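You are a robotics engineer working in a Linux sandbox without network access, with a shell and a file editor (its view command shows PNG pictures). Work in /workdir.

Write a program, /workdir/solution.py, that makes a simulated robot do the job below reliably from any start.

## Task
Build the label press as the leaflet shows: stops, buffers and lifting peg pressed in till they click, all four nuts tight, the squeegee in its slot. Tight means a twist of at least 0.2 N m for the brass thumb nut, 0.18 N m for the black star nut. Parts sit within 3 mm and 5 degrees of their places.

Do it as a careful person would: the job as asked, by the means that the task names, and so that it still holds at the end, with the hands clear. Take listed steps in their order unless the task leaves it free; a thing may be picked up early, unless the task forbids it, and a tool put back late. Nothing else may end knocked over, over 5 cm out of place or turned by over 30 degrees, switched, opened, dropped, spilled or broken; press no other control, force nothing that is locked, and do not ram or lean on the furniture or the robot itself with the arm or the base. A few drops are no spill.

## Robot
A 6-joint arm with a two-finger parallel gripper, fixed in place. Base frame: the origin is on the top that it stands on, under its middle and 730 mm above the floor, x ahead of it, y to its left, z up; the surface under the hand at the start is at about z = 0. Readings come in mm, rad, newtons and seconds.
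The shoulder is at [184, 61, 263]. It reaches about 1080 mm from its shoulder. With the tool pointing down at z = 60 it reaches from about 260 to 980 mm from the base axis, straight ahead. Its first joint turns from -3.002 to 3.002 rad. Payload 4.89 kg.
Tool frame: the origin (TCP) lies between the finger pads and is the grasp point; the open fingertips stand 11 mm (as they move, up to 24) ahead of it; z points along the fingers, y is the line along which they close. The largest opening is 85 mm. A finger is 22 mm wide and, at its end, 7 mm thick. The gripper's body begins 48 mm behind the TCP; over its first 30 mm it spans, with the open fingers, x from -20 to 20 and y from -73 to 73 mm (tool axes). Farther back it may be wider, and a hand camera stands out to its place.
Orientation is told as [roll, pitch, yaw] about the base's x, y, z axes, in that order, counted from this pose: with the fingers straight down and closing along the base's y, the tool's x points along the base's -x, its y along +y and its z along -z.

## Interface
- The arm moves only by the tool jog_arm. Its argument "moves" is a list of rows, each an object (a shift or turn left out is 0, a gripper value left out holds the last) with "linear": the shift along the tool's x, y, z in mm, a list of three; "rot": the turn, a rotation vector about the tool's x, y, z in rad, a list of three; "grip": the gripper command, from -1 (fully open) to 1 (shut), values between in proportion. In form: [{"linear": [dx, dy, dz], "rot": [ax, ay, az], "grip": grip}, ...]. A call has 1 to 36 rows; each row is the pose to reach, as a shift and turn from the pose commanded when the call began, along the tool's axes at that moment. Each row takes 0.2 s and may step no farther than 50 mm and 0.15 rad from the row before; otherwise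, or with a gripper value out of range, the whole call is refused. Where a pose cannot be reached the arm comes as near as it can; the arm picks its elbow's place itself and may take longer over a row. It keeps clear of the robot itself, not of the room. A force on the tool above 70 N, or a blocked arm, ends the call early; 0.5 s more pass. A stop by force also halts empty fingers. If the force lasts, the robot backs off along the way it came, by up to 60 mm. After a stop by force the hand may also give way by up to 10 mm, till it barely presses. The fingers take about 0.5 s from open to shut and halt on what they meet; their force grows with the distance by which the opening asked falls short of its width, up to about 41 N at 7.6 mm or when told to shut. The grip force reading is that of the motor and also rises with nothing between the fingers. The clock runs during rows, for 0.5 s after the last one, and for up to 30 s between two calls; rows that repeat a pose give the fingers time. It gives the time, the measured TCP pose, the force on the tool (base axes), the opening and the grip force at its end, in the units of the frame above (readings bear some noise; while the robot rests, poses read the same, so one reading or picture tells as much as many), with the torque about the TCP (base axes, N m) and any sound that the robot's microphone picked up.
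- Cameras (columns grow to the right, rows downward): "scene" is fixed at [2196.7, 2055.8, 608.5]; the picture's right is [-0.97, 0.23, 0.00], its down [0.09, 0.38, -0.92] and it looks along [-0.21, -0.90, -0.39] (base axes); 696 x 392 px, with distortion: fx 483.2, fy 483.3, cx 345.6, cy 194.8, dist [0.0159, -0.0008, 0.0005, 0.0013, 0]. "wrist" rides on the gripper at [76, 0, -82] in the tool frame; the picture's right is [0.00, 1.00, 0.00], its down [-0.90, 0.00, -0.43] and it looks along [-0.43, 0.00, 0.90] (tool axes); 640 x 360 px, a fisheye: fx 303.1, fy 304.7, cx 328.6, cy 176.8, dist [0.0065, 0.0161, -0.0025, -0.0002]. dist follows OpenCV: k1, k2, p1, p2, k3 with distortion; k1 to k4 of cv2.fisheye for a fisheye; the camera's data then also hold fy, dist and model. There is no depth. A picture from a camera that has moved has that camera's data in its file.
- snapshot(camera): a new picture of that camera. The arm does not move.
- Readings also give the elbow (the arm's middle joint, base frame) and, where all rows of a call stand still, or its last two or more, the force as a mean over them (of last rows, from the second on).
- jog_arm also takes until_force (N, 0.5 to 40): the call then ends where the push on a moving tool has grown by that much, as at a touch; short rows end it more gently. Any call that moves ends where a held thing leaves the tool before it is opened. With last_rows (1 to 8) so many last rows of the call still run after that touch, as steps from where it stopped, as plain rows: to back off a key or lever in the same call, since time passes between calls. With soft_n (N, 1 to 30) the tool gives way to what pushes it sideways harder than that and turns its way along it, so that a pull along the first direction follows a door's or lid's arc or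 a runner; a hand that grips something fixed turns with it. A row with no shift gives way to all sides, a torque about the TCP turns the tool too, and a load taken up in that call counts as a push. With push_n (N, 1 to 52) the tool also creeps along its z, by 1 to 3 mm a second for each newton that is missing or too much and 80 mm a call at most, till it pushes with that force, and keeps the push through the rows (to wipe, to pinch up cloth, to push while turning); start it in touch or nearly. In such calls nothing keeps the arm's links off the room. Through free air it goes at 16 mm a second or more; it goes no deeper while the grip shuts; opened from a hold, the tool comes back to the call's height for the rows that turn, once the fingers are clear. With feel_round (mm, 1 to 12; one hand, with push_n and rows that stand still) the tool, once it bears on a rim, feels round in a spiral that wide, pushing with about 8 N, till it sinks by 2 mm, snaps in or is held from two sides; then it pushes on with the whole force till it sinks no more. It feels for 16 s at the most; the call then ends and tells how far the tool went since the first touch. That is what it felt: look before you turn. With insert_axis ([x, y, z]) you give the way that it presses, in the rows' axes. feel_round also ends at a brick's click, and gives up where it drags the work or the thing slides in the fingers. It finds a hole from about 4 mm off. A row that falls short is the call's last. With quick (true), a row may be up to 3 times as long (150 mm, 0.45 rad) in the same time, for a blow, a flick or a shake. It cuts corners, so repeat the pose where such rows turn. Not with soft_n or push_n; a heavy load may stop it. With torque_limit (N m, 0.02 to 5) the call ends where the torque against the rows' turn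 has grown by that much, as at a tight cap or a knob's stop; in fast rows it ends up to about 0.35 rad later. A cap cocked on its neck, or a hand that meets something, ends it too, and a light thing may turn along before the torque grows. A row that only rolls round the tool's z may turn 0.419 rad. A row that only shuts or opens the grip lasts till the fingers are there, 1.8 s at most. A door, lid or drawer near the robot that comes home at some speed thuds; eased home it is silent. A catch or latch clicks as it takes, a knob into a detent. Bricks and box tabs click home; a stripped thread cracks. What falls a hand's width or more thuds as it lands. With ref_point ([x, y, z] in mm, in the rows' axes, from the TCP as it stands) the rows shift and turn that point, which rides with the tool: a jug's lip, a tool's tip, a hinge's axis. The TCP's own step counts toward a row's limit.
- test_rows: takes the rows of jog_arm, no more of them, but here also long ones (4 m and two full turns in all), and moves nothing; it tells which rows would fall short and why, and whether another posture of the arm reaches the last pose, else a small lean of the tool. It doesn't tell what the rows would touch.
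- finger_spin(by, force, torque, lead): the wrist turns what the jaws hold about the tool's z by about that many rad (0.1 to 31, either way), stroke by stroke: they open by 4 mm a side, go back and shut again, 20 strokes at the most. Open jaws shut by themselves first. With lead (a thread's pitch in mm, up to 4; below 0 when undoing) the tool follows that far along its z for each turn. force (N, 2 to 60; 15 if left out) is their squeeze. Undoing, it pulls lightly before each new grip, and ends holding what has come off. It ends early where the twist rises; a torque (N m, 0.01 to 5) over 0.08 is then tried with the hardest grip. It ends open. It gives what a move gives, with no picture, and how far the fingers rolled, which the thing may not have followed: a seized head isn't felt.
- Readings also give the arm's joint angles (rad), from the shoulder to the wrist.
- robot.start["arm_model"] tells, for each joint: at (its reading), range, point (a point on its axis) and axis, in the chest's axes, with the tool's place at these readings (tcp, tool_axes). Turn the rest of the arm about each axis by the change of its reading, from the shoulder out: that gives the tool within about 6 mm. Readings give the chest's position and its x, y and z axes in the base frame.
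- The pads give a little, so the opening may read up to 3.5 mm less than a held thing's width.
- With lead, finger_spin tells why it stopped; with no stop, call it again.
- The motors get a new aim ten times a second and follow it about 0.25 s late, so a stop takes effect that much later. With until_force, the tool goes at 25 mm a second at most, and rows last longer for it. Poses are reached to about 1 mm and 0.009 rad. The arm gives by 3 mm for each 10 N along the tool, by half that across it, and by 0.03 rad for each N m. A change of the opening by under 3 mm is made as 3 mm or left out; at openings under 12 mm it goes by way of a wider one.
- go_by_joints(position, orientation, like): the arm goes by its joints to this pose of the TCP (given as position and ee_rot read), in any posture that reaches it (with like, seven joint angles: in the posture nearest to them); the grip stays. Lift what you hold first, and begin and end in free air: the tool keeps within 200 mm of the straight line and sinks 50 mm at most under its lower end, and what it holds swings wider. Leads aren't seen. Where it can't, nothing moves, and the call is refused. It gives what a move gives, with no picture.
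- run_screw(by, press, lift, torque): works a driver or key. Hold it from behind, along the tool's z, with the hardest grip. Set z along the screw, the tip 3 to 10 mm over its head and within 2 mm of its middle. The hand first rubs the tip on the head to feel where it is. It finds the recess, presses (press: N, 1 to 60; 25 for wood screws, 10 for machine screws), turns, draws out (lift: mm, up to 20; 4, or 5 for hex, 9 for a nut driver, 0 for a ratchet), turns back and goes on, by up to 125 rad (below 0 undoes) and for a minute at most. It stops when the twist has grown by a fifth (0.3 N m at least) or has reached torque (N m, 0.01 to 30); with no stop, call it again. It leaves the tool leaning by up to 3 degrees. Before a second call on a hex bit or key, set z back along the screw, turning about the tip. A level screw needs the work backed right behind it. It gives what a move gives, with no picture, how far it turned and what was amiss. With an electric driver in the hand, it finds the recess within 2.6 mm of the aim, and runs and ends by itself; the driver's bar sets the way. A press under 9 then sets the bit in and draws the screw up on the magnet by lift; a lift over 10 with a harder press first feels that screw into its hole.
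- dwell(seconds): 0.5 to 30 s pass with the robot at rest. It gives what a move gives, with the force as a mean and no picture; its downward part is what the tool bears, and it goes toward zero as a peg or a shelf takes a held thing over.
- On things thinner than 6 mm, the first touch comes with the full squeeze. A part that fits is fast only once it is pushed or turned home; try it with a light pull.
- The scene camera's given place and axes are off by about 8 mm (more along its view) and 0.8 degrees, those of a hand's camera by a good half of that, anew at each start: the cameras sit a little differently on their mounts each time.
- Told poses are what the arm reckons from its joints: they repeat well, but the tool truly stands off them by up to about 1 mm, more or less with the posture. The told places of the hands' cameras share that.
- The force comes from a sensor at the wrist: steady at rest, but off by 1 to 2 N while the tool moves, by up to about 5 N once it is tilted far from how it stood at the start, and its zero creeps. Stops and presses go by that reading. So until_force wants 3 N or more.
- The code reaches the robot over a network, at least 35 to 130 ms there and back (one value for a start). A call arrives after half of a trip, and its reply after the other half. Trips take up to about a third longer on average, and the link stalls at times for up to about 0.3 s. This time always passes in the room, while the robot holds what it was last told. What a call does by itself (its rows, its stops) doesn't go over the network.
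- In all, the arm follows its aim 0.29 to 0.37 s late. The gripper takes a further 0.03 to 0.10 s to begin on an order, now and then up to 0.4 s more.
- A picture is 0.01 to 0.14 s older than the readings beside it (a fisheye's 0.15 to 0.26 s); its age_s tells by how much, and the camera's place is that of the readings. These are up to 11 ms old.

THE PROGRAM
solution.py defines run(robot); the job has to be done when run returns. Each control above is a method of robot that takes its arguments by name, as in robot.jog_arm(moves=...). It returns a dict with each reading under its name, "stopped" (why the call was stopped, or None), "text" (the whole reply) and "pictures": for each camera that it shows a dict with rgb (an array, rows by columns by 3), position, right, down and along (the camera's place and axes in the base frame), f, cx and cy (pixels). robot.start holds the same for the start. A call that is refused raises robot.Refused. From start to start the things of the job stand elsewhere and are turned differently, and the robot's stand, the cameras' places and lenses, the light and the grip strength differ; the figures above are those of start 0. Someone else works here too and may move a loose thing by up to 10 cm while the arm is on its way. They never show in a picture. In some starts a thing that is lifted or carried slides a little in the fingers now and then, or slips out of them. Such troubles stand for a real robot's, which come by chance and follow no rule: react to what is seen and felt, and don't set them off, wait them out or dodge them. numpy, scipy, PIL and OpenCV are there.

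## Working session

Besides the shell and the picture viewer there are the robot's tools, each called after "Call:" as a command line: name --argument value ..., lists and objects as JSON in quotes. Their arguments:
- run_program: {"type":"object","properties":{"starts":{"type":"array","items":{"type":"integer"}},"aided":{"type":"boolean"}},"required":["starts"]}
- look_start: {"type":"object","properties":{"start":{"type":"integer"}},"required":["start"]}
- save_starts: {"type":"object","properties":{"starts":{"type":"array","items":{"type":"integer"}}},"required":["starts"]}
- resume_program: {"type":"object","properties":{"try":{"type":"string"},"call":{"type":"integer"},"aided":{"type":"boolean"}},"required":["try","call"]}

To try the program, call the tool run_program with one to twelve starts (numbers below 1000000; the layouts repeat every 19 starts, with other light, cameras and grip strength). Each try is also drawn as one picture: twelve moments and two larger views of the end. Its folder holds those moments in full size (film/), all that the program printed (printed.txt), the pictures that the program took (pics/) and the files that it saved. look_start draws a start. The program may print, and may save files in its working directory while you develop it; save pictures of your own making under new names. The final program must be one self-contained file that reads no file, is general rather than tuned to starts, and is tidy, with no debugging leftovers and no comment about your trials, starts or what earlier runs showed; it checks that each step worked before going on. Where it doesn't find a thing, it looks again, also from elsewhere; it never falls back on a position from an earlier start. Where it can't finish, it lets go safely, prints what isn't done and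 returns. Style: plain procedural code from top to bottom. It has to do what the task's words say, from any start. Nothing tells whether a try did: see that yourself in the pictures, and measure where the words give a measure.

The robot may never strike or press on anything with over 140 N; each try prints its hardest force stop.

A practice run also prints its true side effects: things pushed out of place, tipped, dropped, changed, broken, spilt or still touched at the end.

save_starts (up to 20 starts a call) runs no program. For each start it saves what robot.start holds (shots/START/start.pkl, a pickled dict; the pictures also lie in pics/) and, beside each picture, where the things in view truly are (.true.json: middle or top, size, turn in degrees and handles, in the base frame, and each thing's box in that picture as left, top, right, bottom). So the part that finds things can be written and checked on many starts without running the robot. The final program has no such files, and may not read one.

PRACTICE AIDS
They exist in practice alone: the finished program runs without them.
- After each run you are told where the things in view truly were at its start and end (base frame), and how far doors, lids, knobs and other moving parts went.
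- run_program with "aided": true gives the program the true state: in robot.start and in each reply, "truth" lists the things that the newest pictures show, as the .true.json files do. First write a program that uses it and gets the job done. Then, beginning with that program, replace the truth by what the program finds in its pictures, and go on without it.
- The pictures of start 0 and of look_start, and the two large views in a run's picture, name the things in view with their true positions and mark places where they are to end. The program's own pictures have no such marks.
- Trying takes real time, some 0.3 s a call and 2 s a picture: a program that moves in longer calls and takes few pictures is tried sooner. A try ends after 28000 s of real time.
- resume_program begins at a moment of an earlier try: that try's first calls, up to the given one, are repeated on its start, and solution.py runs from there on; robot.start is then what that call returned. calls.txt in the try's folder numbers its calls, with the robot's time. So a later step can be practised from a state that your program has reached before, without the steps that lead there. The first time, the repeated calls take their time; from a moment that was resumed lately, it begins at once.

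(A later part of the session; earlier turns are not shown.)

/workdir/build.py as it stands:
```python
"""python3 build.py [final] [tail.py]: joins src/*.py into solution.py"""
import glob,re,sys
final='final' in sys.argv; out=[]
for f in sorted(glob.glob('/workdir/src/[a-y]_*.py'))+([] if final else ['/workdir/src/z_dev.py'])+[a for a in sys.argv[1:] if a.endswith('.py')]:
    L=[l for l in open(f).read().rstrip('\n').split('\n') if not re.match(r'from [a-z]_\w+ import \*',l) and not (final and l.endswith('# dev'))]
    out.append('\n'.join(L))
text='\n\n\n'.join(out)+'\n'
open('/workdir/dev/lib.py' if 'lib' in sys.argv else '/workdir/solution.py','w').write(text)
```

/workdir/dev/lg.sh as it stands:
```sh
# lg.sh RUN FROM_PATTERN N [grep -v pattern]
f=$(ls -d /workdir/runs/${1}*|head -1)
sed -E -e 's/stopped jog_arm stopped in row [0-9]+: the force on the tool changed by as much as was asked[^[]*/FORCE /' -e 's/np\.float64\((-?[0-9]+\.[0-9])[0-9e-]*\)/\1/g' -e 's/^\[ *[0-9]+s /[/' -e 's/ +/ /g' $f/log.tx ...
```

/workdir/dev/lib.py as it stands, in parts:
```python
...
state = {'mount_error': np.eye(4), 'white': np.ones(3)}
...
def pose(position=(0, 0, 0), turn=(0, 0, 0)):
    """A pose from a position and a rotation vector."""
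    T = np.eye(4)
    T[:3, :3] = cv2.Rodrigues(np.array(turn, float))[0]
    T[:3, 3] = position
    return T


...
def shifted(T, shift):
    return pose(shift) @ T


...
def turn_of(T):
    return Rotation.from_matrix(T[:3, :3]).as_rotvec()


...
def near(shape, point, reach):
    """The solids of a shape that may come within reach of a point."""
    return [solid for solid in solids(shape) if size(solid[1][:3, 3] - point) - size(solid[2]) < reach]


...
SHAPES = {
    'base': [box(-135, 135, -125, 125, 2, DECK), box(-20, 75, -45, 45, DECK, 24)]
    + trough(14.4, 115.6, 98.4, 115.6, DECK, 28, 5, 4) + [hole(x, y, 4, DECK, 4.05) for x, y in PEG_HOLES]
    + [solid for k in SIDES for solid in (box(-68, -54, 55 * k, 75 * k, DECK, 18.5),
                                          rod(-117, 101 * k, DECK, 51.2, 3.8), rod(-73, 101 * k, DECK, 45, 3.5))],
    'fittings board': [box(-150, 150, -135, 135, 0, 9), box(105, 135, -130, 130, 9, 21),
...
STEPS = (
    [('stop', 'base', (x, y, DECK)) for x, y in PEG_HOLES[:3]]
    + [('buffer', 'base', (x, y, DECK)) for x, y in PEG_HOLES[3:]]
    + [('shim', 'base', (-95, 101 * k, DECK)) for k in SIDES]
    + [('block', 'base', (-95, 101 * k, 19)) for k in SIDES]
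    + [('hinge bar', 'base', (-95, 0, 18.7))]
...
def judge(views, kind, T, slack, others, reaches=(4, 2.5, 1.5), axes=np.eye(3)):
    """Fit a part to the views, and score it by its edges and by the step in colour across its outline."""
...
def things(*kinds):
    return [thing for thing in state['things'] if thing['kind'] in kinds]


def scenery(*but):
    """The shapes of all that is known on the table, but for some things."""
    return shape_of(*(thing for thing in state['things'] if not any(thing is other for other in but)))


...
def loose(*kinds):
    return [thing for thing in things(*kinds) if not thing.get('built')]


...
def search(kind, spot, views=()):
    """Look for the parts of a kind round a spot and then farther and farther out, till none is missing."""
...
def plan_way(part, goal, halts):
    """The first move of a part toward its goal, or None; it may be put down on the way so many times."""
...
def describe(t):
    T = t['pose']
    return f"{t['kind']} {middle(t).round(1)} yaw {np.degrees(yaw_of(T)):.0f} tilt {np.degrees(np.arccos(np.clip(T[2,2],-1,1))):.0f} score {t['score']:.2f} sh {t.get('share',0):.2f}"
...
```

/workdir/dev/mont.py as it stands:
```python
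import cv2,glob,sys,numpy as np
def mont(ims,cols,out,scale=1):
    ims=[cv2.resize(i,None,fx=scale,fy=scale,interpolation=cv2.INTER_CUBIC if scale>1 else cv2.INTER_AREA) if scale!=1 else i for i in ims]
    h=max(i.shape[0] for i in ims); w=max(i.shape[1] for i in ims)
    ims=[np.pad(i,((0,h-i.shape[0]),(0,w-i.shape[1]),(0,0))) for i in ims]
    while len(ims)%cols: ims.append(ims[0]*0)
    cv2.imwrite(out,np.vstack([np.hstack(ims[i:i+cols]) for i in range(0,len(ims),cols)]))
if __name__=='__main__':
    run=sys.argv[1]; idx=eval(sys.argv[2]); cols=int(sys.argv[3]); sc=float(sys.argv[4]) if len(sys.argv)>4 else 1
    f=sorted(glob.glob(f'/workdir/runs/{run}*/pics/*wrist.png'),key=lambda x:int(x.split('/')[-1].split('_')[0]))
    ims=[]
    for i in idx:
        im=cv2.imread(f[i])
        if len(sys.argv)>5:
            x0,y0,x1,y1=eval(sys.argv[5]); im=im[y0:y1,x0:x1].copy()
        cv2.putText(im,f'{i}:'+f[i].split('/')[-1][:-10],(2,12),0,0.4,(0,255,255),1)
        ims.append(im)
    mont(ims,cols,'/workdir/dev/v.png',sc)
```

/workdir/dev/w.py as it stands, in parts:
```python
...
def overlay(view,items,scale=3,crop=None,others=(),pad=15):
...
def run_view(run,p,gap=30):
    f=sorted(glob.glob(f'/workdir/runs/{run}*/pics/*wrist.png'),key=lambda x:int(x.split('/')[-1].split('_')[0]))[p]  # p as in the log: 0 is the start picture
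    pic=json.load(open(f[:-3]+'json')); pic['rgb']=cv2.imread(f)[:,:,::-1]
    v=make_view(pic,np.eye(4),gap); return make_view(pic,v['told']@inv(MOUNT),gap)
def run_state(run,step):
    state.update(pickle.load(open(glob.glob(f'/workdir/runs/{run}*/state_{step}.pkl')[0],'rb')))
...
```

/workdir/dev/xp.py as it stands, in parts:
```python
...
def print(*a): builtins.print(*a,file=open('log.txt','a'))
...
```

View /workdir/dev/v.png

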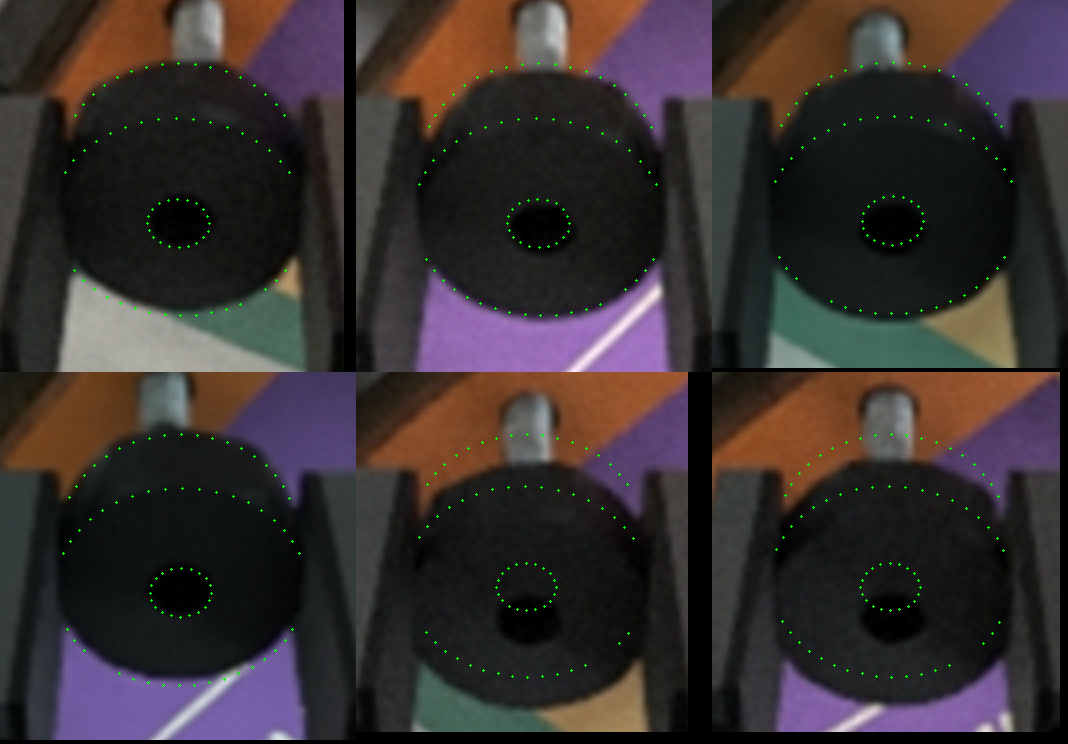

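```bash
cd /workdir; python3 - <<'E'
import glob,re,numpy as np
for f in sorted(glob.glob('runs/03[23]_*/log.txt')):
    L=open(f).read().split('\n'); step=None; out=[]
    for i,l in enumerate(L):
        m=re.search(r"STEP (\d+) \('([a-z ]+)'",l)
        if m: step=m.group(2)
        if step and 'nut' in step:
            if re.search('fit_in [01] ',l):
                ms=re.findall(r'measure .*? nut \[(.*?)\] \[.*?\] ([\d.]+) ([\d.]+)',L[i-2]+L[i-1])[-1]
                d=np.array(ms[0].split(),float)
                out.append(f"{step[:2]}{l.split('fit_in')[1].split()[0]} {np.hypot(*d[:2]):.1f}({ms[2]})")
    print(f[5:16],' '.join(out))
E
bash dev/lg.sh 033_start67 "STEP 17" 30;  bash dev/lg.sh 033_start66 "STEP 17" 60
```

```text
032_start57 
032_start58 th0 0.5(0.84) th0 0.1(0.83) st0 0.5(0.8) st0 0.2(0.84)
032_start59 th0 0.5(0.9) th0 0.5(0.84) st0 0.3(0.83) st0 0.9(0.77)
032_start60 
032_start61 th0 0.3(0.84) th0 0.8(0.81) st0 0.3(0.78) st0 0.2(0.8)
032_start62 th0 0.2(0.92) th0 0.0(0.86) st0 0.3(0.77) st0 0.5(0.81)
032_start63 th0 0.1(0.85) th0 0.5(0.77) st0 0.1(0.77) st0 0.4(0.75)
033_start65 th0 0.3(0.77) th0 0.6(0.75) st0 0.7(0.73) st0 0.1(0.82)
033_start66 th0 0.3(0.8) th0 0.6(0.86) st0 0.6(0.77) st0 0.3(0.8) st1 0.1(0.82)
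033_start67 th0 0.5(0.79) th0 0.5(0.81) st0 0.3(0.75) st0 0.2(0.75) st1 0.2(0.8)
033_start68 th0 1.0(0.76) th0 0.4(0.81) st0 1.3(0.71) st1 1.3(0.8) st0 1.9(0.41)
033_start69 th0 0.6(0.89) th0 0.2(0.84) st0 0.1(0.71) st0 0.4(0.83)
033_start70 th0 0.2(0.84) th0 0.5(0.87) st0 0.6(0.75) st0 0.2(0.84)
[c512 p95] STEP 17 ('star nut', 'hinge bar', (31, 45, 34))
[c512 p95] plan star nut [ 471.2 -110.7 20. ] yaw -0 tilt 0 score 0.82 sh 0.90 ('goal', 0.5, 25.2, -0.0)
[c516 p96] measure star nut [0.32 0.09 0.01] [ 0.29 -0.86 0.01] 0.79 0.83 0.91
[c518 p96] pick short 0.22 [-0.3, 0.3, -0.2]
[c519 p96] gap 26.0 25.2 [-0.2, 0.3, 0.2]
[c522 p97] refit base [-0.42 0.17 0.11] [0.02 0.09 3.58] 0.79
[c522 p97] refit star nut [ 0.18 0.53 -0. ] [-0.02 0. -3.58] 0.6
[c522 p97] measure star nut [0.17 0.12 0.01] [0.37 0.24 0. ] 0.69 0.75 0.86
[c524 p97] fit_in 0 (0, 0) left 9.78 depth 6.5 [-0.3, 0.0, 0.6] [-0.04, -0.08, 0.01]
[c526 p98] refit base [ 0.08 -0.15 0. ] [ 0.21 -0.25 0.08] 0.78
[c526 p98] refit star nut [ 0.07 0.05 -0. ] [-0. 0. 0.1] 0.63
[c526 p98] measure star nut [-0.19 0.1 -0. ] [0.5 0.44 0. ] 0.74 0.8 0.85
[c528 p98] fit_in 1 (0, 0) left 9.98 depth 6.5 [0.0, 0.2, 1.1] [-0.06, 0.01, 0.02]
[c531 p98] fit_in 2 [1. 0.] left 9.78 depth 6.5 [0.1, 0.1, 0.4] [-0.07, 0.0, 0.0]
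[c534 p98] fit_in 3 [0.5 0.87] left 9.88 depth 6.5 [0.0, -0.2, 0.0] [-0.01, 0.0, 0.01]
[c537 p98] fit_in 4 [-0.5 0.87] left 10.08 depth 6.5 [0.2, -0.3, 0.9] [0.01, 0.03, 0.0]
[c540 p98] fit_in 5 [-1. 0.] left 9.88 depth 6.5 [-0.4, 0.2, 0.2] [-0.09, -0.09, 0.01]
[c543 p98] fit_in 6 [-0.5 -0.87] left 5.98 depth 6.5 [2.5, -0.9, -0.9] [-0.12, -0.01, 0.0]
[c544 p98] spin -2.4 None
[c545 p98] spin -5.4 None
[c546 p98] stopped finger_spin the twist at the wrist rose to the torque asked for [377.3, -390.3, 82.8] [-0.1, -0.3, -0.1]
[c546 p98] spin -6.2 the twist at the wrist rose to the torque asked for
[c549 p99] refit base [ 0.25 -0.65 -0.04] [ 0.75 -0.15 -1.94] 0.73
[c549 p99] refit star nut [ 0.13 0.69 -0. ] [0.02 0. 2.98] 0.67
[c549 p99] measure star nut [-0.05 -0.51 2.91] [14.71 0.74 0.2 ] 0.67 0.76 0.77
[c549 p99] STEP 18 ('lifting peg', 'screen', (84, 0, 18))
[c549 p99] plan lifting peg [547. -12.6 39.1] yaw -0 tilt 0 score 0.72 sh 0.75 ('goal', 0.4, 22.0, -0.0)
[c553 p100] measure lifting peg [ 0.09 0.09 -0.01] [-0.06 2.41 0. ] 0.67 0.69 0.94
[c555 p100] pick short -0.31 [0.1, 0.2, -0.2]
[c556 p100] gap 21.7 22.0 [0.1, 0.2, 0.4]
[c455 p88] STEP 17 ('star nut', 'hinge bar', (31, 45, 34))
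[c455 p88] plan star nut [ 423.5 -112.9 20. ] yaw 0 tilt 0 score 0.84 sh 0.92 ('goal', 0.5, 25.2, -0.0)
[c459 p89] measure star nut [ 0.38 -0.06 -0.01] [-0.12 -0.08 -0.01] 0.76 0.82 0.86
[c461 p89] pick short 0.04 [-0.4, 0.3, 1.5]
[c462 p89] gap 26.0 25.2 [-0.4, 0.7, 1.6]
[c465 p90] refit base [0.08 0.54 0.22] [-0.05 0.83 3.76] 0.8
[c465 p90] refit star nut [-0.19 0.22 -0. ] [-0. 0. -4.21] 0.82
[c465 p90] measure star nut [ 0.17 0.29 -0.01] [0.96 0.71 0. ] 0.66 0.8 0.69
[c467 p90] fit_in 0 (0, 0) left 10.16 depth 6.5 [0.2, 0.4, 1.1] [-0.08, -0.01, -0.03]
[c469 p91] refit base [ 0.45 -0.23 0.02] [-0.33 0.29 0.58] 0.73
[c469 p91] refit star nut [-0.27 0.03 -0. ] [-0. 0. -1.07] 0.79
[c469 p91] measure star nut [ 0.07 0.08 -0.01] [1.3 0.82 0.01] 0.69 0.82 0.7
[c471 p91] fit_in 1 (0, 0) left 6.03 depth 6.5 [-0.3, 0.6, 0.2] [-0.11, 0.09, -0.01]
[c472 p91] spin -3.0 None
[c473 p91] spin -5.8 None
[c474 p91] stopped finger_spin the twist at the wrist rose to the torque asked for [329.0, -389.9, 81.9] [-0.5, -0.5, 0.9]
[c474 p91] spin -6.7 the twist at the wrist rose to the torque asked for
[c477 p92] refit base [ 0.09 -0.11 0.05] [-0.02 0.07 0.99] 0.8
[c477 p92] refit star nut [ 0.05 0.6 -0. ] [-0. 0.01 0.23] 0.9
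[c477 p92] measure star nut [ 0.17 -0.33 1.72] [9.94 3.2 0.02] 0.61 0.79 0.61
[c477 p92] STEP 18 ('lifting peg', 'screen', (84, 0, 18))
[c477 p92] plan lifting peg [495.4 -19.8 39.1] yaw 0 tilt 0 score 0.69 sh 0.72 ('goal', 0.4, 22.0, -0.0)
[c481 p93] measure lifting peg [ 0.45 0.14 -0.01] [-0.91 2.29 -0.01] 0.66 0.68 0.94
[c483 p93] pick short -0.41 [-0.3, 0.5, 1.1]
[c484 p93] gap 21.6 22.0 [-0.3, -0.1, 1.1]
[c488 p94] refit base [-0.54 0.15 -0.34] [ 0.38 -0.37 -6.1 ] 0.82
[c488 p94] refit star nut [ 0.4 0.05 -0. ] [0. 0. 3.64] 0.79
[c488 p94] measure lifting peg [-0.56 0.61 -0.01] [ 0.97 0.34 -0.01] 0.53 0.6 0.78
[c490 p94] fit_in 0 (0, 0) left 9.6 depth -0.7 [-0.5, 0.0, 0.9] [-0.05, -0.06, -0.02]
[c491 p94] stopped jog_arm stopped in row 2: it sank and bears again, or is held from two sides; the commanded pose is now the measured one [494.2, -438.1, 89.6] [0.9, 1.6, 3.2]
[c491 p94] felt [-2.46 -0.34 7.6 ] [0.9, 1.6, 3.2]
[c493 p95] refit base [-0.09 -0.09 0.09] [-0.12 -0.01 0.29] 0.84
[c493 p95] refit star nut [-0.22 -0.06 -0. ] [ 0. 0. -3.37] 0.81
[c493 p95] measure lifting peg [ 0.48 -0.24 0.01] [0.27 0.17 0. ] 0.52 0.6 0.76
[c495 p95] fit_in 1 (0, 0) left 9.32 depth -0.7 [-0.1, 0.9, 0.9] [-0.07, -0.01, -0.01]
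[c496 p95] stopped jog_arm stopped in row 2: it sank and bears again, or is held from two sides; the commanded pose is now the measured one [496.9, -437.0, 89.5] [-2.0, 0.2, 4.1]
[c496 p95] felt [1.04 1.18 7.42] [-2.0, 0.2, 4.1]
[c499 p95] fit_in 2 [1. 0.] left 9.12 depth -0.7 [-0.9, 0.7, 1.3] [-0.13, 0.0, -0.01]
[c502 p95] fit_in 3 [0.5 0.87] left 8.22 depth -0.7 [0.1, 0.3, 2.6] [-0.05, 0.02, -0.02]
[c505 p95] fit_in 4 [-0.5 0.87] left 9.52 depth -0.7 [0.2, -0.1, 1.4] [0.0, -0.16, -0.02]
[c508 p95] fit_in 5 [-1. 0.] left 8.32 depth -0.7 [0.7, -0.1, 2.4] [0.01, -0.01, 0.0]
[c511 p95] fit_in 6 [-0.5 -0.87] left 9.32 depth -0.7 [1.4, 1.3, 1.0] [-0.12, -0.01, -0.02]
[c514 p95] fit_in 7 [ 0.5 -0.87] left 9.02 depth -0.7 [-0.7, 0.7, 1.6] [-0.1, -0.05, -0.03]
[c517 p95] fit_in 8 [2. 0.] left 9.52 depth -0.7 [-2.3, 0.3, 0.7] [-0.11, 0.0, -0.01]
[c520 p95] fit_in 9 [1.62 1.18] left 9.92 depth -0.7 [0.0, 0.5, 2.5] [-0.09, -0.03, -0.01]
[c523 p95] fit_in 10 [0.62 1.9 ] left 9.92 depth -0.7 [0.1, 0.7, 0.9] [-0.12, -0.02, -0.01]
[c526 p95] fit_in 11 [-0.62 1.9 ] left 10.02 depth -0.7 [0.4, 0.3, 1.2] [-0.05, 0.02, -0.01]
[c529 p95] fit_in 12 [-1.62 1.18] left 9.82 depth -0.7 [-0.1, 1.2, 1.7] [-0.22, -0.06, -0.03]
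[c532 p95] fit_in 13 [-2. 0.] left 9.92 depth -0.7 [-0.4, 0.8, 1.7] [-0.12, -0.07, 0.0]
[c535 p95] fit_in 14 [-1.62 -1.18] left 9.82 depth -0.7 [0.1, 0.8, 1.2] [-0.15, -0.02, -0.01]
[c538 p95] fit_in 15 [-0.62 -1.9 ] left 9.02 depth -0.7 [1.0, 1.7, 1.4] [-0.07, 0.06, -0.01]
[c541 p95] fit_in 16 [ 0.62 -1.9 ] left 9.22 depth -0.7 [-0.3, 0.7, 1.2] [-0.05, 0.0, -0.02]
[c544 p95] fit_in 17 [ 1.62 -1.18] left 9.32 depth -0.7 [-2.3, 0.7, 0.7] [-0.17, -0.11, -0.02]
[c545 p95] MISHAP the lifting peg does not go in
[c555 p97] refit base [-0.06 -0.65 0. ] [-0.25 -0.64 1.12] 0.84
[c555 p97] refit star nut [ 0.55 -0.62 -0. ] [0. 0. 0.14] 0.84
[c559 p99] measure lifting peg [-0.07 -0.03 -1.85] [-5.35 -6.04 -0.04] 0.76 0.78 0.95
[c559 p99] plan lifting peg [495.8 -19.5 37.1] yaw -25 tilt 0 score 0.69 sh 0.72 ('goal', 0.4, 22.0, -0.0)
[c563 p100] measure lifting peg [ 0.72 -0.42 -0.02] [ 1.97 1.63 -0.04] 0.78 0.81 0.93
[c565 p100] pick short 0.27 [1.2, 0.4, 1.8]
```

```bash
cd /workdir; grep -h "\] base" runs/03[23]_*/log.txt | cut -c1-150; bash dev/lg.sh 033_start68 "STEP 0" 400 "FORCE \|press \|refit\|pick short\|spin" | head -120 | cut -c1-130
```

```text
[  40s c23 p11] base [ 440.9 -338.2   -0. ] 0.0 0.9 [ 0.72  2.49 -0.75] [-0.13 -3.76  4.01]
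[ 186s c61 p30] base [ 440.9 -338.2    8. ] yaw 0 tilt 0 score 0.78 sh 0.00
[  40s c23 p11] base [ 442.08 -389.     -0.  ] 0.0 0.9 [-0.96  2.05 -5.03] [-5.12 11.88 -3.92]
[ 184s c53 p26] base [ 442.1 -389.     8. ] yaw 0 tilt 0 score 0.58 sh 0.00
[  40s c23 p11] base [ 467.52 -426.99   -0.  ] 3.12 0.82 [-4.74  5.4  -9.18] [9.23 9.39 2.06]
[ 184s c53 p26] base [ 467.5 -427.     8. ] yaw 179 tilt 0 score 0.40 sh 0.00
[  37s c23 p11] base [ 505.66 -431.64   -0.  ] 1.65 0.8 [  1.96   0.08 -15.48] [-2.63 -2.55 -7.1 ]
[ 148s c53 p26] base [ 505.7 -431.6    8. ] yaw 95 tilt 0 score 0.31 sh 0.00
[  39s c23 p11] base [ 441.8  -438.77   -0.  ] 0.0 0.88 [-2.8   1.79 -4.98] [-3.26 -3.29  6.8 ]
[ 217s c73 p36] base [ 441.8 -438.8    8. ] yaw 0 tilt 0 score 0.42 sh 0.00
[  39s c23 p11] base [ 441.84 -439.22   -0.  ] 0.0 0.89 [  1.53   1.29 -11.77] [-3.46  3.73 -6.26]
[ 150s c53 p26] base [ 441.8 -439.2    8. ] yaw 0 tilt 0 score 0.36 sh 0.00
[  42s c23 p11] base [ 391.4  -438.91   -0.  ] -0.0 0.84 [-4.8  -1.13 -5.63] [ 1.5   4.58 -6.31]
[ 180s c53 p26] base [ 391.4 -438.9    8. ] yaw -0 tilt 0 score 0.47 sh 0.00
[  44s c23 p11] base [ 390.42 -438.34   -0.  ] 0.0 0.88 [ 4.41  2.14 -3.47] [-5.08  3.3  -0.82]
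[ 187s c53 p26] base [ 390.4 -438.3    8. ] yaw 0 tilt 0 score 0.72 sh 0.00
[  47s c23 p11] base [ 392.05 -438.45    0.  ] 0.0 0.87 [ 3.87 -0.45  1.11] [-17.86   6.24   0.67]
[ 210s c61 p30] base [ 392.1 -438.4    8. ] yaw 0 tilt 0 score 0.77 sh 0.00
[  36s c23 p11] base [ 442.45 -438.95   -0.  ] 0.0 0.86 [-2.56  1.06 -0.04] [-5.82  3.38 -3.26]
[ 185s c61 p30] base [ 442.4 -438.9    8. ] yaw 0 tilt 0 score 0.82 sh 0.00
[  45s c23 p11] base [ 441.47 -338.4    -0.  ] 0.0 0.84 [ 2.82  0.35 -4.82] [-4.58  2.11 -1.39]
[ 170s c53 p26] base [ 441.5 -338.4    8. ] yaw 0 tilt 0 score 0.52 sh 0.00
[  38s c23 p11] base [ 442.25 -439.46   -0.  ] 0.0 0.88 [-1.27 -4.14 -6.73] [-4.43  3.23  4.15]
[ 191s c65 p32] base [ 442.3 -439.5    8. ] yaw 0 tilt 0 score 0.42 sh 0.00
[  47s c23 p11] base [ 441.73 -439.04   -0.  ] 0.0 0.88 [-2.99 -0.02 -2.99] [-4.78 19.78 -7.02]
[ 158s c53 p26] base [ 441.7 -439.     8. ] yaw 0 tilt 0 score 0.62 sh 0.00
[c53 p26] STEP 0 ('stop', 'base', (-28, -25, 14.0))
[c53 p26] plan stop [ 561.3 -148.4 26.5] yaw 0 tilt 0 score 0.83 sh 0.90 ('goal', 2.6, 14.0, -0.0)
[c57 p27] measure stop [-0.2 -0.09 -0.02] [-1.91 0.87 -0. ] 0.83 0.95 0.76
[c60 p27] gap 13.6 14.0 [0.1, 0.0, 0.5]
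[c64 p28] measure stop [-0.05 0.04 -0. ] [ 0.03 0.67 -0. ] 0.33 0.65 0.25
[c66 p28] fit_in 0 (0, 0) left 1.13 depth -0.7 [-0.2, 0.0, 0.8] [-0.04, 0.0, 0.02]
[c69 p29] measure stop [ 0.21 -0.22 1.73] [ 1.05 4.22 -0. ] 0.87 0.9 0.93
[c80 p29] STEP 1 ('stop', 'base', (-28, 25, 14.0))
[c80 p29] plan stop [561.2 -60.4 26.5] yaw 0 tilt 0 score 0.80 sh 0.89 ('goal', 2.3, 14.0, -0.0)
[c85 p30] measure stop [ 0.1 -0.24 -0.01] [-0.59 1.68 -0. ] 0.73 0.83 0.78
[c88 p30] gap 13.6 14.0 [-0.5, -0.3, 0.4]
[c92 p31] measure stop [ 0.29 -0.69 0.01] [-0.05 1.1 -0.01] 0.44 0.75 0.35
[c94 p31] fit_in 0 (0, 0) left 1.39 depth -0.7 [-0.4, -0.1, 1.1] [0.01, -0.03, 0.01]
[c97 p32] measure stop [ 0.16 -0.03 1.27] [-0.17 0.36 0. ] 0.82 0.85 0.92
[c107 p32] STEP 2 ('stop', 'base', (30, -53, 14.0))
[c107 p32] plan stop [ 561.6 -104.3 26.5] yaw 0 tilt 0 score 0.71 sh 0.78 ('goal', 2.3, 14.0, -0.0)
[c112 p33] measure stop [-0.26 0.02 -0.01] [ 0.33 -0.02 -0. ] 0.75 0.88 0.72
[c115 p33] gap 13.6 14.0 [-0.8, 0.0, 0.4]
[c119 p34] measure stop [ 0.37 -0.03 -0. ] [-0.08 0.1 -0. ] 0.53 0.57 0.88
[c121 p34] fit_in 0 (0, 0) left 0.54 depth -0.7 [-0.6, -0.4, 0.8] [0.02, -0.07, -0.01]
[c124 p35] measure stop [ 0.21 -0.09 0.58] [ 2.54 1.67 -0. ] 0.93 0.97 0.92
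[c134 p35] stopped jog_arm stopped in row 3: the force on the tool passed its limit at 70 N (the readings are from after the stop)
[c136 p35] MISHAP the stop did not click
[c146 p39] measure stop [-0.57 -0.24 -0.63] [ 2.04 0.21 -0. ] 0.8 0.85 0.89
[c155 p39] STEP 3 ('buffer', 'base', (104, -60, 14.0))
[c155 p39] plan buffer [561.1 27.5 27.4] yaw 0 tilt 0 score 0.82 sh 0.86 ('goal', 0.3, 18.0, -0.0)
[c160 p40] measure buffer [ 0.08 -0.17 -0.01] [ 1.21 0.69 -0. ] 0.67 0.74 0.84
[c163 p40] gap 16.8 18.0 [-0.2, -1.0, 0.1]
[c167 p41] measure buffer [-0.19 0.33 -0.01] [-0.11 0.03 0. ] 0.33 0.36 0.81
[c169 p41] fit_in 0 (0, 0) left 7.68 depth -0.7 [-0.6, -0.7, 0.3] [0.01, 0.01, 0.02]
[c170 p41] stopped jog_arm stopped in row 2: it sank and bears again, or is held from two sides; the commanded pose is now the mea
[c170 p41] felt [-1.26 -0.32 1.08] [0.3, -0.2, 0.1]
[c173 p42] measure buffer [-0.19 -0.46 0.5 ] [ 1.67 2.07 -0. ] 0.89 0.9 0.97
[c186 p42] STEP 4 ('buffer', 'base', (104, 60, 14.0))
[c186 p42] plan buffer [561.1 -16.6 27.4] yaw 0 tilt 0 score 0.81 sh 0.86 ('goal', 0.3, 18.0, -0.0)
[c191 p43] measure buffer [ 0.14 0.09 -0. ] [ 1.23 3.63 -0. ] 0.69 0.74 0.88
[c194 p43] gap 16.8 18.0 [-0.3, -0.6, 0.8]
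[c198 p44] measure buffer [ 0.23 0.67 -0.01] [-0.25 -0.22 -0. ] 0.46 0.53 0.76
[c200 p44] fit_in 0 (0, 0) left 0.68 depth -0.7 [-0.6, -0.4, 4.5] [0.06, 0.01, 0.02]
[c203 p45] measure buffer [ 0.27 -0.07 1.65] [-0.33 2.96 0. ] 0.78 0.79 0.96
[c214 p45] STEP 5 ('shim', 'base', (-95, -101, 14.0))
[c214 p45] plan shim [ 416.3 -128.5 19.5] yaw 0 tilt 0 score 0.95 sh 0.96 ('goal', 2.0, 26.0, 1.5)
[c219 p46] measure shim [ 0.12 0.34 -0.07] [0.31 1.45 1. ] 0.86 0.91 0.89
[c222 p46] gap 26.0 26.0 [-0.4, -0.1, 1.1]
[c226 p47] measure shim [-0.04 0.15 -0.01] [-0.23 2.82 -0.11] 0.85 0.86 0.99
[c228 p47] fit_in 0 (0, 0) left 1.9 depth 1.72 [-0.4, -0.1, 0.2] [-0.01, -0.03, 0.03]
[c231 p48] measure shim [ 0.59 -0.37 -1.15] [3.55 6.01 4.71] 0.87 0.88 0.98
[c231 p48] STEP 6 ('shim', 'base', (-95, 101, 14.0))
[c231 p48] plan shim [416.3 -68.5 19.5] yaw 0 tilt 0 score 0.85 sh 0.87 ('goal', 2.0, 26.0, 1.5)
[c236 p49] measure shim [-0.04 0.06 -0.06] [-1.75 1.6 -1.04] 0.95 0.96 0.96
[c239 p49] gap 26.0 26.0 [-0.6, -0.9, -0.1]
[c243 p50] measure shim [0.32 0.01 0.01] [-0.02 0.56 -0.47] 0.86 0.88 0.97
[c245 p50] fit_in 0 (0, 0) left 1.93 depth 1.75 [-0.2, 0.0, -0.3] [-0.05, 0.0, 0.03]
[c248 p51] measure shim [ 0.1 -0.57 -1.96] [ 2.79 -3.02 2.43] 0.86 0.87 0.97
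[c248 p51] STEP 7 ('block', 'base', (-95, -101, 19))
[c248 p51] plan block [337.1 -82.4 16.4] yaw 131 tilt 0 score 0.75 sh 0.94 ('goal', 1.4, 26.0, -0.0)
[c253 p52] measure block [ 0.16 0.3 -0. ] [-1.67 -2.53 0.98] 0.8 0.99 0.65
[c256 p52] gap 26.0 26.0 [0.4, -0.8, 0.2]
[c260 p53] measure block [ 0.6 0.42 -0.02] [-0.72 1.64 3.35] 0.61 0.99 0.38
[c262 p53] fit_in 0 (0, 0) left -0.43 depth -0.7 [-0.3, -0.5, 0.3] [0.05, -0.03, 0.01]
[c265 p54] measure block [-0.24 0.13 -0.79] [-7.37 -2.93 1.26] 0.67 0.95 0.5
[c265 p54] STEP 8 ('block', 'base', (-95, 101, 19))
[c265 p54] plan block [332.2 61.6 16.4] yaw 90 tilt 0 score 0.69 sh 0.91 ('goal', 2.4, 26.0, -0.0)
[c270 p55] measure block [-0.45 -0.2 -0.02] [-2.44 2.92 -1.94] 0.79 0.93 0.73
[c273 p55] gap 26.0 26.0 [0.3, 0.4, 0.8]
[c277 p56] measure block [-0. 0.88 0.03] [ 0. -0.93 -3.4 ] 0.63 0.94 0.46
[c279 p56] fit_in 0 (0, 0) left -0.27 depth -0.7 [-0.9, -0.8, 0.5] [0.11, -0.15, 0.02]
[c282 p57] measure block [-0.18 -0.51 -0.2 ] [ 5.47 4.98 -9.24] 0.78 0.97 0.64
[c282 p57] STEP 9 ('hinge bar', 'base', (-95, 0, 18.7))
[c282 p57] plan hinge bar [ 507.3 -644.1 18.9] yaw -3 tilt 0 score 0.52 sh 0.74 ('goal', 0.6, 19.4, -0.0)
[c286 p58] measure hinge bar [ 0.15 -0.11 -0.01] [-3.23 8.85 0.64] 0.56 0.72 0.6
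[c289 p58] gap 20.1 19.4 [-0.4, 0.2, 0.0]
[c293 p59] measure hinge bar [0.76 0.07 0.02] [-4.53 -1.51 -3.07] 0.5 0.75 0.44
[c295 p59] fit_in 0 (0, 0) left 0.4 depth -0.7 [-0.2, -1.4, 0.6] [-0.22, -0.01, 0.0]
[c298 p60] measure hinge bar [ 0.55 0.34 -0.31] [-5.28 -5.43 -1.18] 0.51 0.76 0.45
[c298 p60] STEP 10 ('keeper', 'base', (-95, -101, 33.8))
[c298 p60] plan keeper [416.1 51.7 21. ] yaw -0 tilt 0 score 0.77 sh 0.95 ('goal', 1.9, 66.0, -0.0)
[c303 p61] measure keeper [-0.04 -0.38 -0.12] [ 3.24 -2.96 6.24] 0.65 0.94 0.49
[c306 p61] gap 66.0 66.0 [-0.2, -0.3, 0.7]
[c310 p62] measure keeper [ 0.46 -0.38 -0.01] [-4.64 -0.87 -0.87] 0.36 0.76 0.23
[c312 p62] fit_in 0 (0, 0) left -0.1 depth -0.7 [-1.2, -0.4, 1.7] [0.04, -0.13, 0.01]
[c315 p63] measure keeper [ 0.1 0.59 -0.73] [ 4.26 0.73 -0.02] 0.17 0.68 0.06
[c315 p63] STEP 11 ('keeper', 'base', (-95, 101, 33.8))
[c315 p63] plan keeper [416.1 -8.4 21. ] yaw 0 tilt 0 score 0.70 sh 0.89 ('goal', 1.9, 66.0, -0.0)
[c320 p64] measure keeper [ 0.15 -0.06 -0.12] [14.22 -0.79 1.97] 0.66 0.9 0.54
[c323 p64] gap 66.0 66.0 [-0.5, -1.0, 0.3]
[c327 p65] measure keeper [-0.57 -0.32 0.05] [-13.92 0.45 0.9 ] 0.0 0.72 0
[c329 p65] fit_in 0 (0, 0) left -0.54 depth -0.7 [-0.5, -0.3, 0.9] [0.01, -0.06, 0.02]
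[c332 p66] measure keeper [ 0.37 0.14 -0.92] [-8.36 -1.46 -1.98] 0.06 0.83 0.0
[c332 p66] STEP 12 ('thumb nut', 'base', (-117, -101, 41.8))
[c332 p66] plan thumb nut [499.1 -68.4 20. ] yaw -0 tilt 0 score 0.80 sh 0.94 ('goal', 0.5, 25.4, -0.0)
[c337 p67] measure thumb nut [-0.44 0.25 -0.03] [ 4.41 4.57 -0.02] 0.72 0.88 0.67
[c340 p67] gap 26.0 25.4 [-0.6, -0.3, 0.9]
[c344 p68] measure thumb nut [ 0.62 -0.8 0.03] [-0.05 0.43 0. ] 0.73 0.76 0.92
[c346 p68] fit_in 0 (0, 0) left 7.56 depth 6.5 [0.1, -1.0, -2.6] [0.02, -0.01, 0.03]
[c352 p69] measure thumb nut [-0.03 -0.07 0.37] [ 3.39 -3.6 -0. ] 0.72 0.76 0.9
[c352 p69] STEP 13 ('thumb nut', 'base', (-117, 101, 41.8))
[c352 p69] plan thumb nut [ 503.1 -113.5 20. ] yaw -0 tilt 0 score 0.79 sh 0.92 ('goal', 0.5, 25.4, -0.0)
[c356 p70] measure thumb nut [ 0.29 0.09 -0.02] [ 0. 2.7 -0.02] 0.71 0.86 0.68
[c359 p70] gap 26.0 25.4 [-0.8, -0.4, -0.1]
[c363 p71] measure thumb nut [-0.19 0.39 -0.01] [ 1.19 0.94 -0.01] 0.74 0.81 0.83
[c365 p71] fit_in 0 (0, 0) left 7.08 depth 6.5 [-0.5, -0.9, -2.5] [0.0, -0.07, 0.02]
[c371 p72] measure thumb nut [ 0.04 0.04 -0.35] [-1.82 -2.69 -0.01] 0.81 0.85 0.91
[c371 p72] STEP 14 ('screen', 'hinge bar', (115, 0, 8))
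[c371 p72] plan screen [ 358.9 -730. 9.5] yaw -178 tilt 0 score 0.66 sh 0.98 ('goal', 3.6, 22.0, -0.0)
[c375 p73] measure screen [-0.17 -0.14 0.14] [0.51 2.16 0.46] 0.6 1.0 0.36
[c378 p73] gap 21.9 22.0 [-0.9, -0.7, 0.4]
[c381 p74] measure screen [-0.16 0.04 0.04] [-5.51 0.33 -3.18] 0.53 0.98 0.29
[c383 p74] fit_in 0 (0, 0) left 0.23 depth -0.7 [0.2, -0.7, 2.1] [0.17, 0.16, 0.02]
[c386 p75] measure screen [ 0.63 -0.43 -0.44] [5.77 7.02 2.89] 0.56 0.99 0.32
[c386 p75] STEP 15 ('strip', 'hinge bar', (31, 0, 26))
[c386 p75] plan strip [ 622.1 -623.7 15.9] yaw 13 tilt 23 score 0.76 sh 0.92 ('goal', 4.4, 20.0, 0.9)
[c390 p76] measure strip [ 0.56 0.17 -0.08] [ 2.36 1.37 -4.17] 0.92 1.0 0.84
[c393 p76] gap 20.1 20.0 [0.1, -0.3, 0.7]
[c396 p77] measure strip [-0.04 0.03 -0.06] [ 3.62 0.11 -1.59] 0.86 0.88 0.94
[c398 p77] fit_in 0 (0, 0) left 1.3 depth 1.12 [0.4, 0.4, 2.1] [0.09, 0.08, 0.02]
[c401 p78] measure strip [ 0.15 -0.35 0.01] [2.77 1.81 0.63] 0.81 0.82 0.97
[c401 p78] STEP 16 ('star nut', 'hinge bar', (31, -45, 34))
[c401 p78] plan star nut [499. -8.5 20. ] yaw 0 tilt 0 score 0.87 sh 0.91 ('goal', 0.5, 25.2, -0.0)
[c405 p79] measure star nut [0.06 0.01 0.02] [-0.37 0.83 0.01] 0.63 0.85 0.55
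```

```bash
cd /workdir; head -5 runs/033_start68/calls.txt | cut -c1-300; ls runs/033_start68/pics | head -4; cat runs/033_start68/pics/$(ls runs/033_start68/pics | grep wrist.json | head -1); bash dev/lg.sh 033_start68 "STEP 2 " 30 "refit"
```

```text
1 1.1 s jog_arm
2 6.0 s jog_arm
3 6.1 s snapshot
4 8.7 s jog_arm
5 8.8 s snapshot
000_scene.json
000_scene.png
000_wrist.json
000_wrist.png
{"position": [503.5, 115.3, 414.8], "right": [-0.0009, 1.0, -0.0007], "down": [0.9034, 0.001, 0.4289], "along": [0.4289, -0.0003, -0.9034], "f": 303.1, "cx": 328.6, "cy": 176.8, "fy": 304.7, "dist": [0.0065, 0.0161, -0.0025, -0.0002], "model": "fisheye", "age_s": 0.198}[c107 p32] STEP 2 ('stop', 'base', (30, -53, 14.0))
[c107 p32] plan stop [ 561.6 -104.3 26.5] yaw 0 tilt 0 score 0.71 sh 0.78 ('goal', 2.3, 14.0, -0.0)
[c112 p33] measure stop [-0.26 0.02 -0.01] [ 0.33 -0.02 -0. ] 0.75 0.88 0.72
[c114 p33] pick short 0.68 [-0.6, -0.1, 0.3]
[c115 p33] gap 13.6 14.0 [-0.8, 0.0, 0.4]
[c119 p34] measure stop [ 0.37 -0.03 -0. ] [-0.08 0.1 -0. ] 0.53 0.57 0.88
[c121 p34] FORCE [470.6, -400.6, 42.2] [-0.6, -0.4, 0.8]
[c121 p34] fit_in 0 (0, 0) left 0.54 depth -0.7 [-0.6, -0.4, 0.8] [0.02, -0.07, -0.01]
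[c124 p35] measure stop [ 0.21 -0.09 0.58] [ 2.54 1.67 -0. ] 0.93 0.97 0.92
[c129 p35] FORCE [472.3, -397.5, 50.4] [-1.1, -1.6, 0.3]
[c129 p35] press [0. 0. 0.] [ 472.3 -397.5 50.4] False
[c130 p35] press [-0.3 0.1 3.7] [ 472.3 -397.9 50.1] False
[c131 p35] press [-0.7 -0.1 8.7] [ 472.6 -398.3 49.9] False
[c132 p35] press [-1.4 0.2 11.4] [ 472.7 -398.4 49.7] False
[c133 p35] press [-2.1 1.4 16.7] [ 472.1 -399. 49.1] False
[c134 p35] stopped jog_arm stopped in row 3: the force on the tool passed its limit at 70 N (the readings are from after the stop); the commanded pose is now the measured one [471.9, -399.0, 49.8] [-1
[c136 p35] MISHAP the stop did not click
[c146 p39] measure stop [-0.57 -0.24 -0.63] [ 2.04 0.21 -0. ] 0.8 0.85 0.89
[c150 p39] FORCE [475.1, -396.6, 50.3] [-1.5, -1.4, 0.4]
[c150 p39] press [0. 0. 0.] [ 475.1 -396.6 50.3] False
[c151 p39] press [ 0.2 -0.8 4.1] [ 475.3 -397. 50. ] False
[c152 p39] press [1. 1.2 9.1] [ 475. -397.7 49.6] False
[c153 p39] press [ 0.9 -1.2 9.1] [ 475.8 -398. 48.4] True
[c155 p39] STEP 3 ('buffer', 'base', (104, -60, 14.0))
[c155 p39] plan buffer [561.1 27.5 27.4] yaw 0 tilt 0 score 0.82 sh 0.86 ('goal', 0.3, 18.0, -0.0)
[c160 p40] measure buffer [ 0.08 -0.17 -0.01] [ 1.21 0.69 -0. ] 0.67 0.74 0.84
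[c162 p40] pick short 0.21 [0.1, -0.7, 0.2]
[c163 p40] gap 16.8 18.0 [-0.2, -1.0, 0.1]
[c167 p41] measure buffer [-0.19 0.33 -0.01] [-0.11 0.03 0. ] 0.33 0.36 0.81
[c169 p41] FORCE [546.3, -398.8, 48.7] [-0.6, -0.7, 0.3]
```

```bash
cd /workdir; cat > dev/q15.py <<'E'
from w import *
ims=[]
for run,step,p,gap in (('033_start68',16,80,25.2),('033_start68',17,84,25.7),('033_start67',17,97,26)):
    run_state(run,step); kind,hk,place=STEPS[step]
    state['reading']={'position':[450,-300,200],'ee_rot':[0,0,0]}
    host=things(hk)[0]; goal=host['pose']@pose(place)
    part=max(loose(kind),key=lambda t:t['pose'][2,2]+t['score']); plan=plan_way(part,goal,2)
    g=plan['grip']; print(describe(part),g[:3,3])
    v=run_view(run,p,gap); T=v['tool']@inv(g); axes=v['tool'][:3,:3]; print(axes[:,0])
    others=near(scenery(part),T[:3,3],160)
    ims.append(overlay(v,[(SHAPES[kind],T)],4,1))
    for dx in (-3,-2,-1,0,1,2,3):
        s=judge([v],kind,shifted(T,dx*axes[:,0]),(1,1,0.15,0.006,0.01,0.006),others,(4,2.5,1.5),axes)
        print('  ',dx,(axes.T@(s['pose']-T)[:3,3]).round(2),round(s['share'],2),round(s['score'],2))
    s=judge([v],kind,T,(5, 1, 5, 0.02, 0.2, 0.02),others,(14, 9, 6, 4, 2.5, 1.5),axes)
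    print('  wide',(axes.T@(s['pose']-T)[:3,3]).round(2),(axes.T@turn_of(s['pose']@inv(T))).round(2),round(s['share'],2),round(s['score'],2))
    v=run_view(run,p-1,gap+7); ims.append(overlay(v,[(SHAPES[kind],part['pose'])],4,1))
mont(ims,3,'/workdir/dev/v.png')
E
cd dev; python3 q15.py
```

```text
star nut [499.   -8.5  20. ] yaw 0 tilt 0 score 0.87 sh 0.91 [-0.    0.   25.87]
[-0.73  0.68 -0.01]
   -3 [-1.27  0.27  0.02] 0.76 0.71
   -2 [-1.2   0.26  0.01] 0.76 0.71
   -1 [-1.14  0.26 -0.01] 0.76 0.71
   0 [-1.08  0.24 -0.03] 0.74 0.69
   1 [-1.    0.24 -0.05] 0.74 0.7
   2 [ 2.07 -1.04  0.  ] 0.09 0.05
   3 [ 4.62 -0.02  0.02] 0.14 0.01
  wide [-0.26  0.25 -0.95] [-0.    0.01  0.  ] 0.79 0.73
star nut [477.9  58.6  20. ] yaw -0 tilt 0 score 0.83 sh 0.90 [-0.    0.   27.87]
[-0.76  0.65 -0.  ]
   -3 [-2.49  0.13  0.  ] 0.54 0.49
   -2 [-2.38  0.12 -0.02] 0.54 0.5
   -1 [-2.2   0.13 -0.03] 0.47 0.44
   0 [-1.81  0.12 -0.03] 0.39 0.37
   1 [ 0.22 -0.35 -0.01] 0.13 0.09
   2 [ 2.92 -0.08  0.01] 0.08 0.02
   3 [4.21 0.63 0.02] 0.25 0.0
  wide [-6.44 -0.27  2.89] [-0.   -0.24 -0.  ] 0.32 0.28
star nut [ 471.2 -110.7   20. ] yaw -0 tilt 0 score 0.82 sh 0.90 [-0.    0.   29.87]
[-0.62  0.78 -0.02]
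   -3 [-2.28  0.67  0.01] 0.05 0.03
   -2 [ 0.47 -0.08  0.05] 0.77 0.68
   -1 [ 0.53 -0.07  0.03] 0.78 0.69
   0 [ 0.59 -0.07  0.02] 0.75 0.67
   1 [ 0.65 -0.09  0.01] 0.77 0.68
   2 [ 0.73 -0.09 -0.01] 0.74 0.66
   3 [ 0.82 -0.1  -0.03] 0.73 0.66
  wide [ 0.43 -0.09  0.6 ] [ 0.    0.02 -0.  ] 0.78 0.71
```

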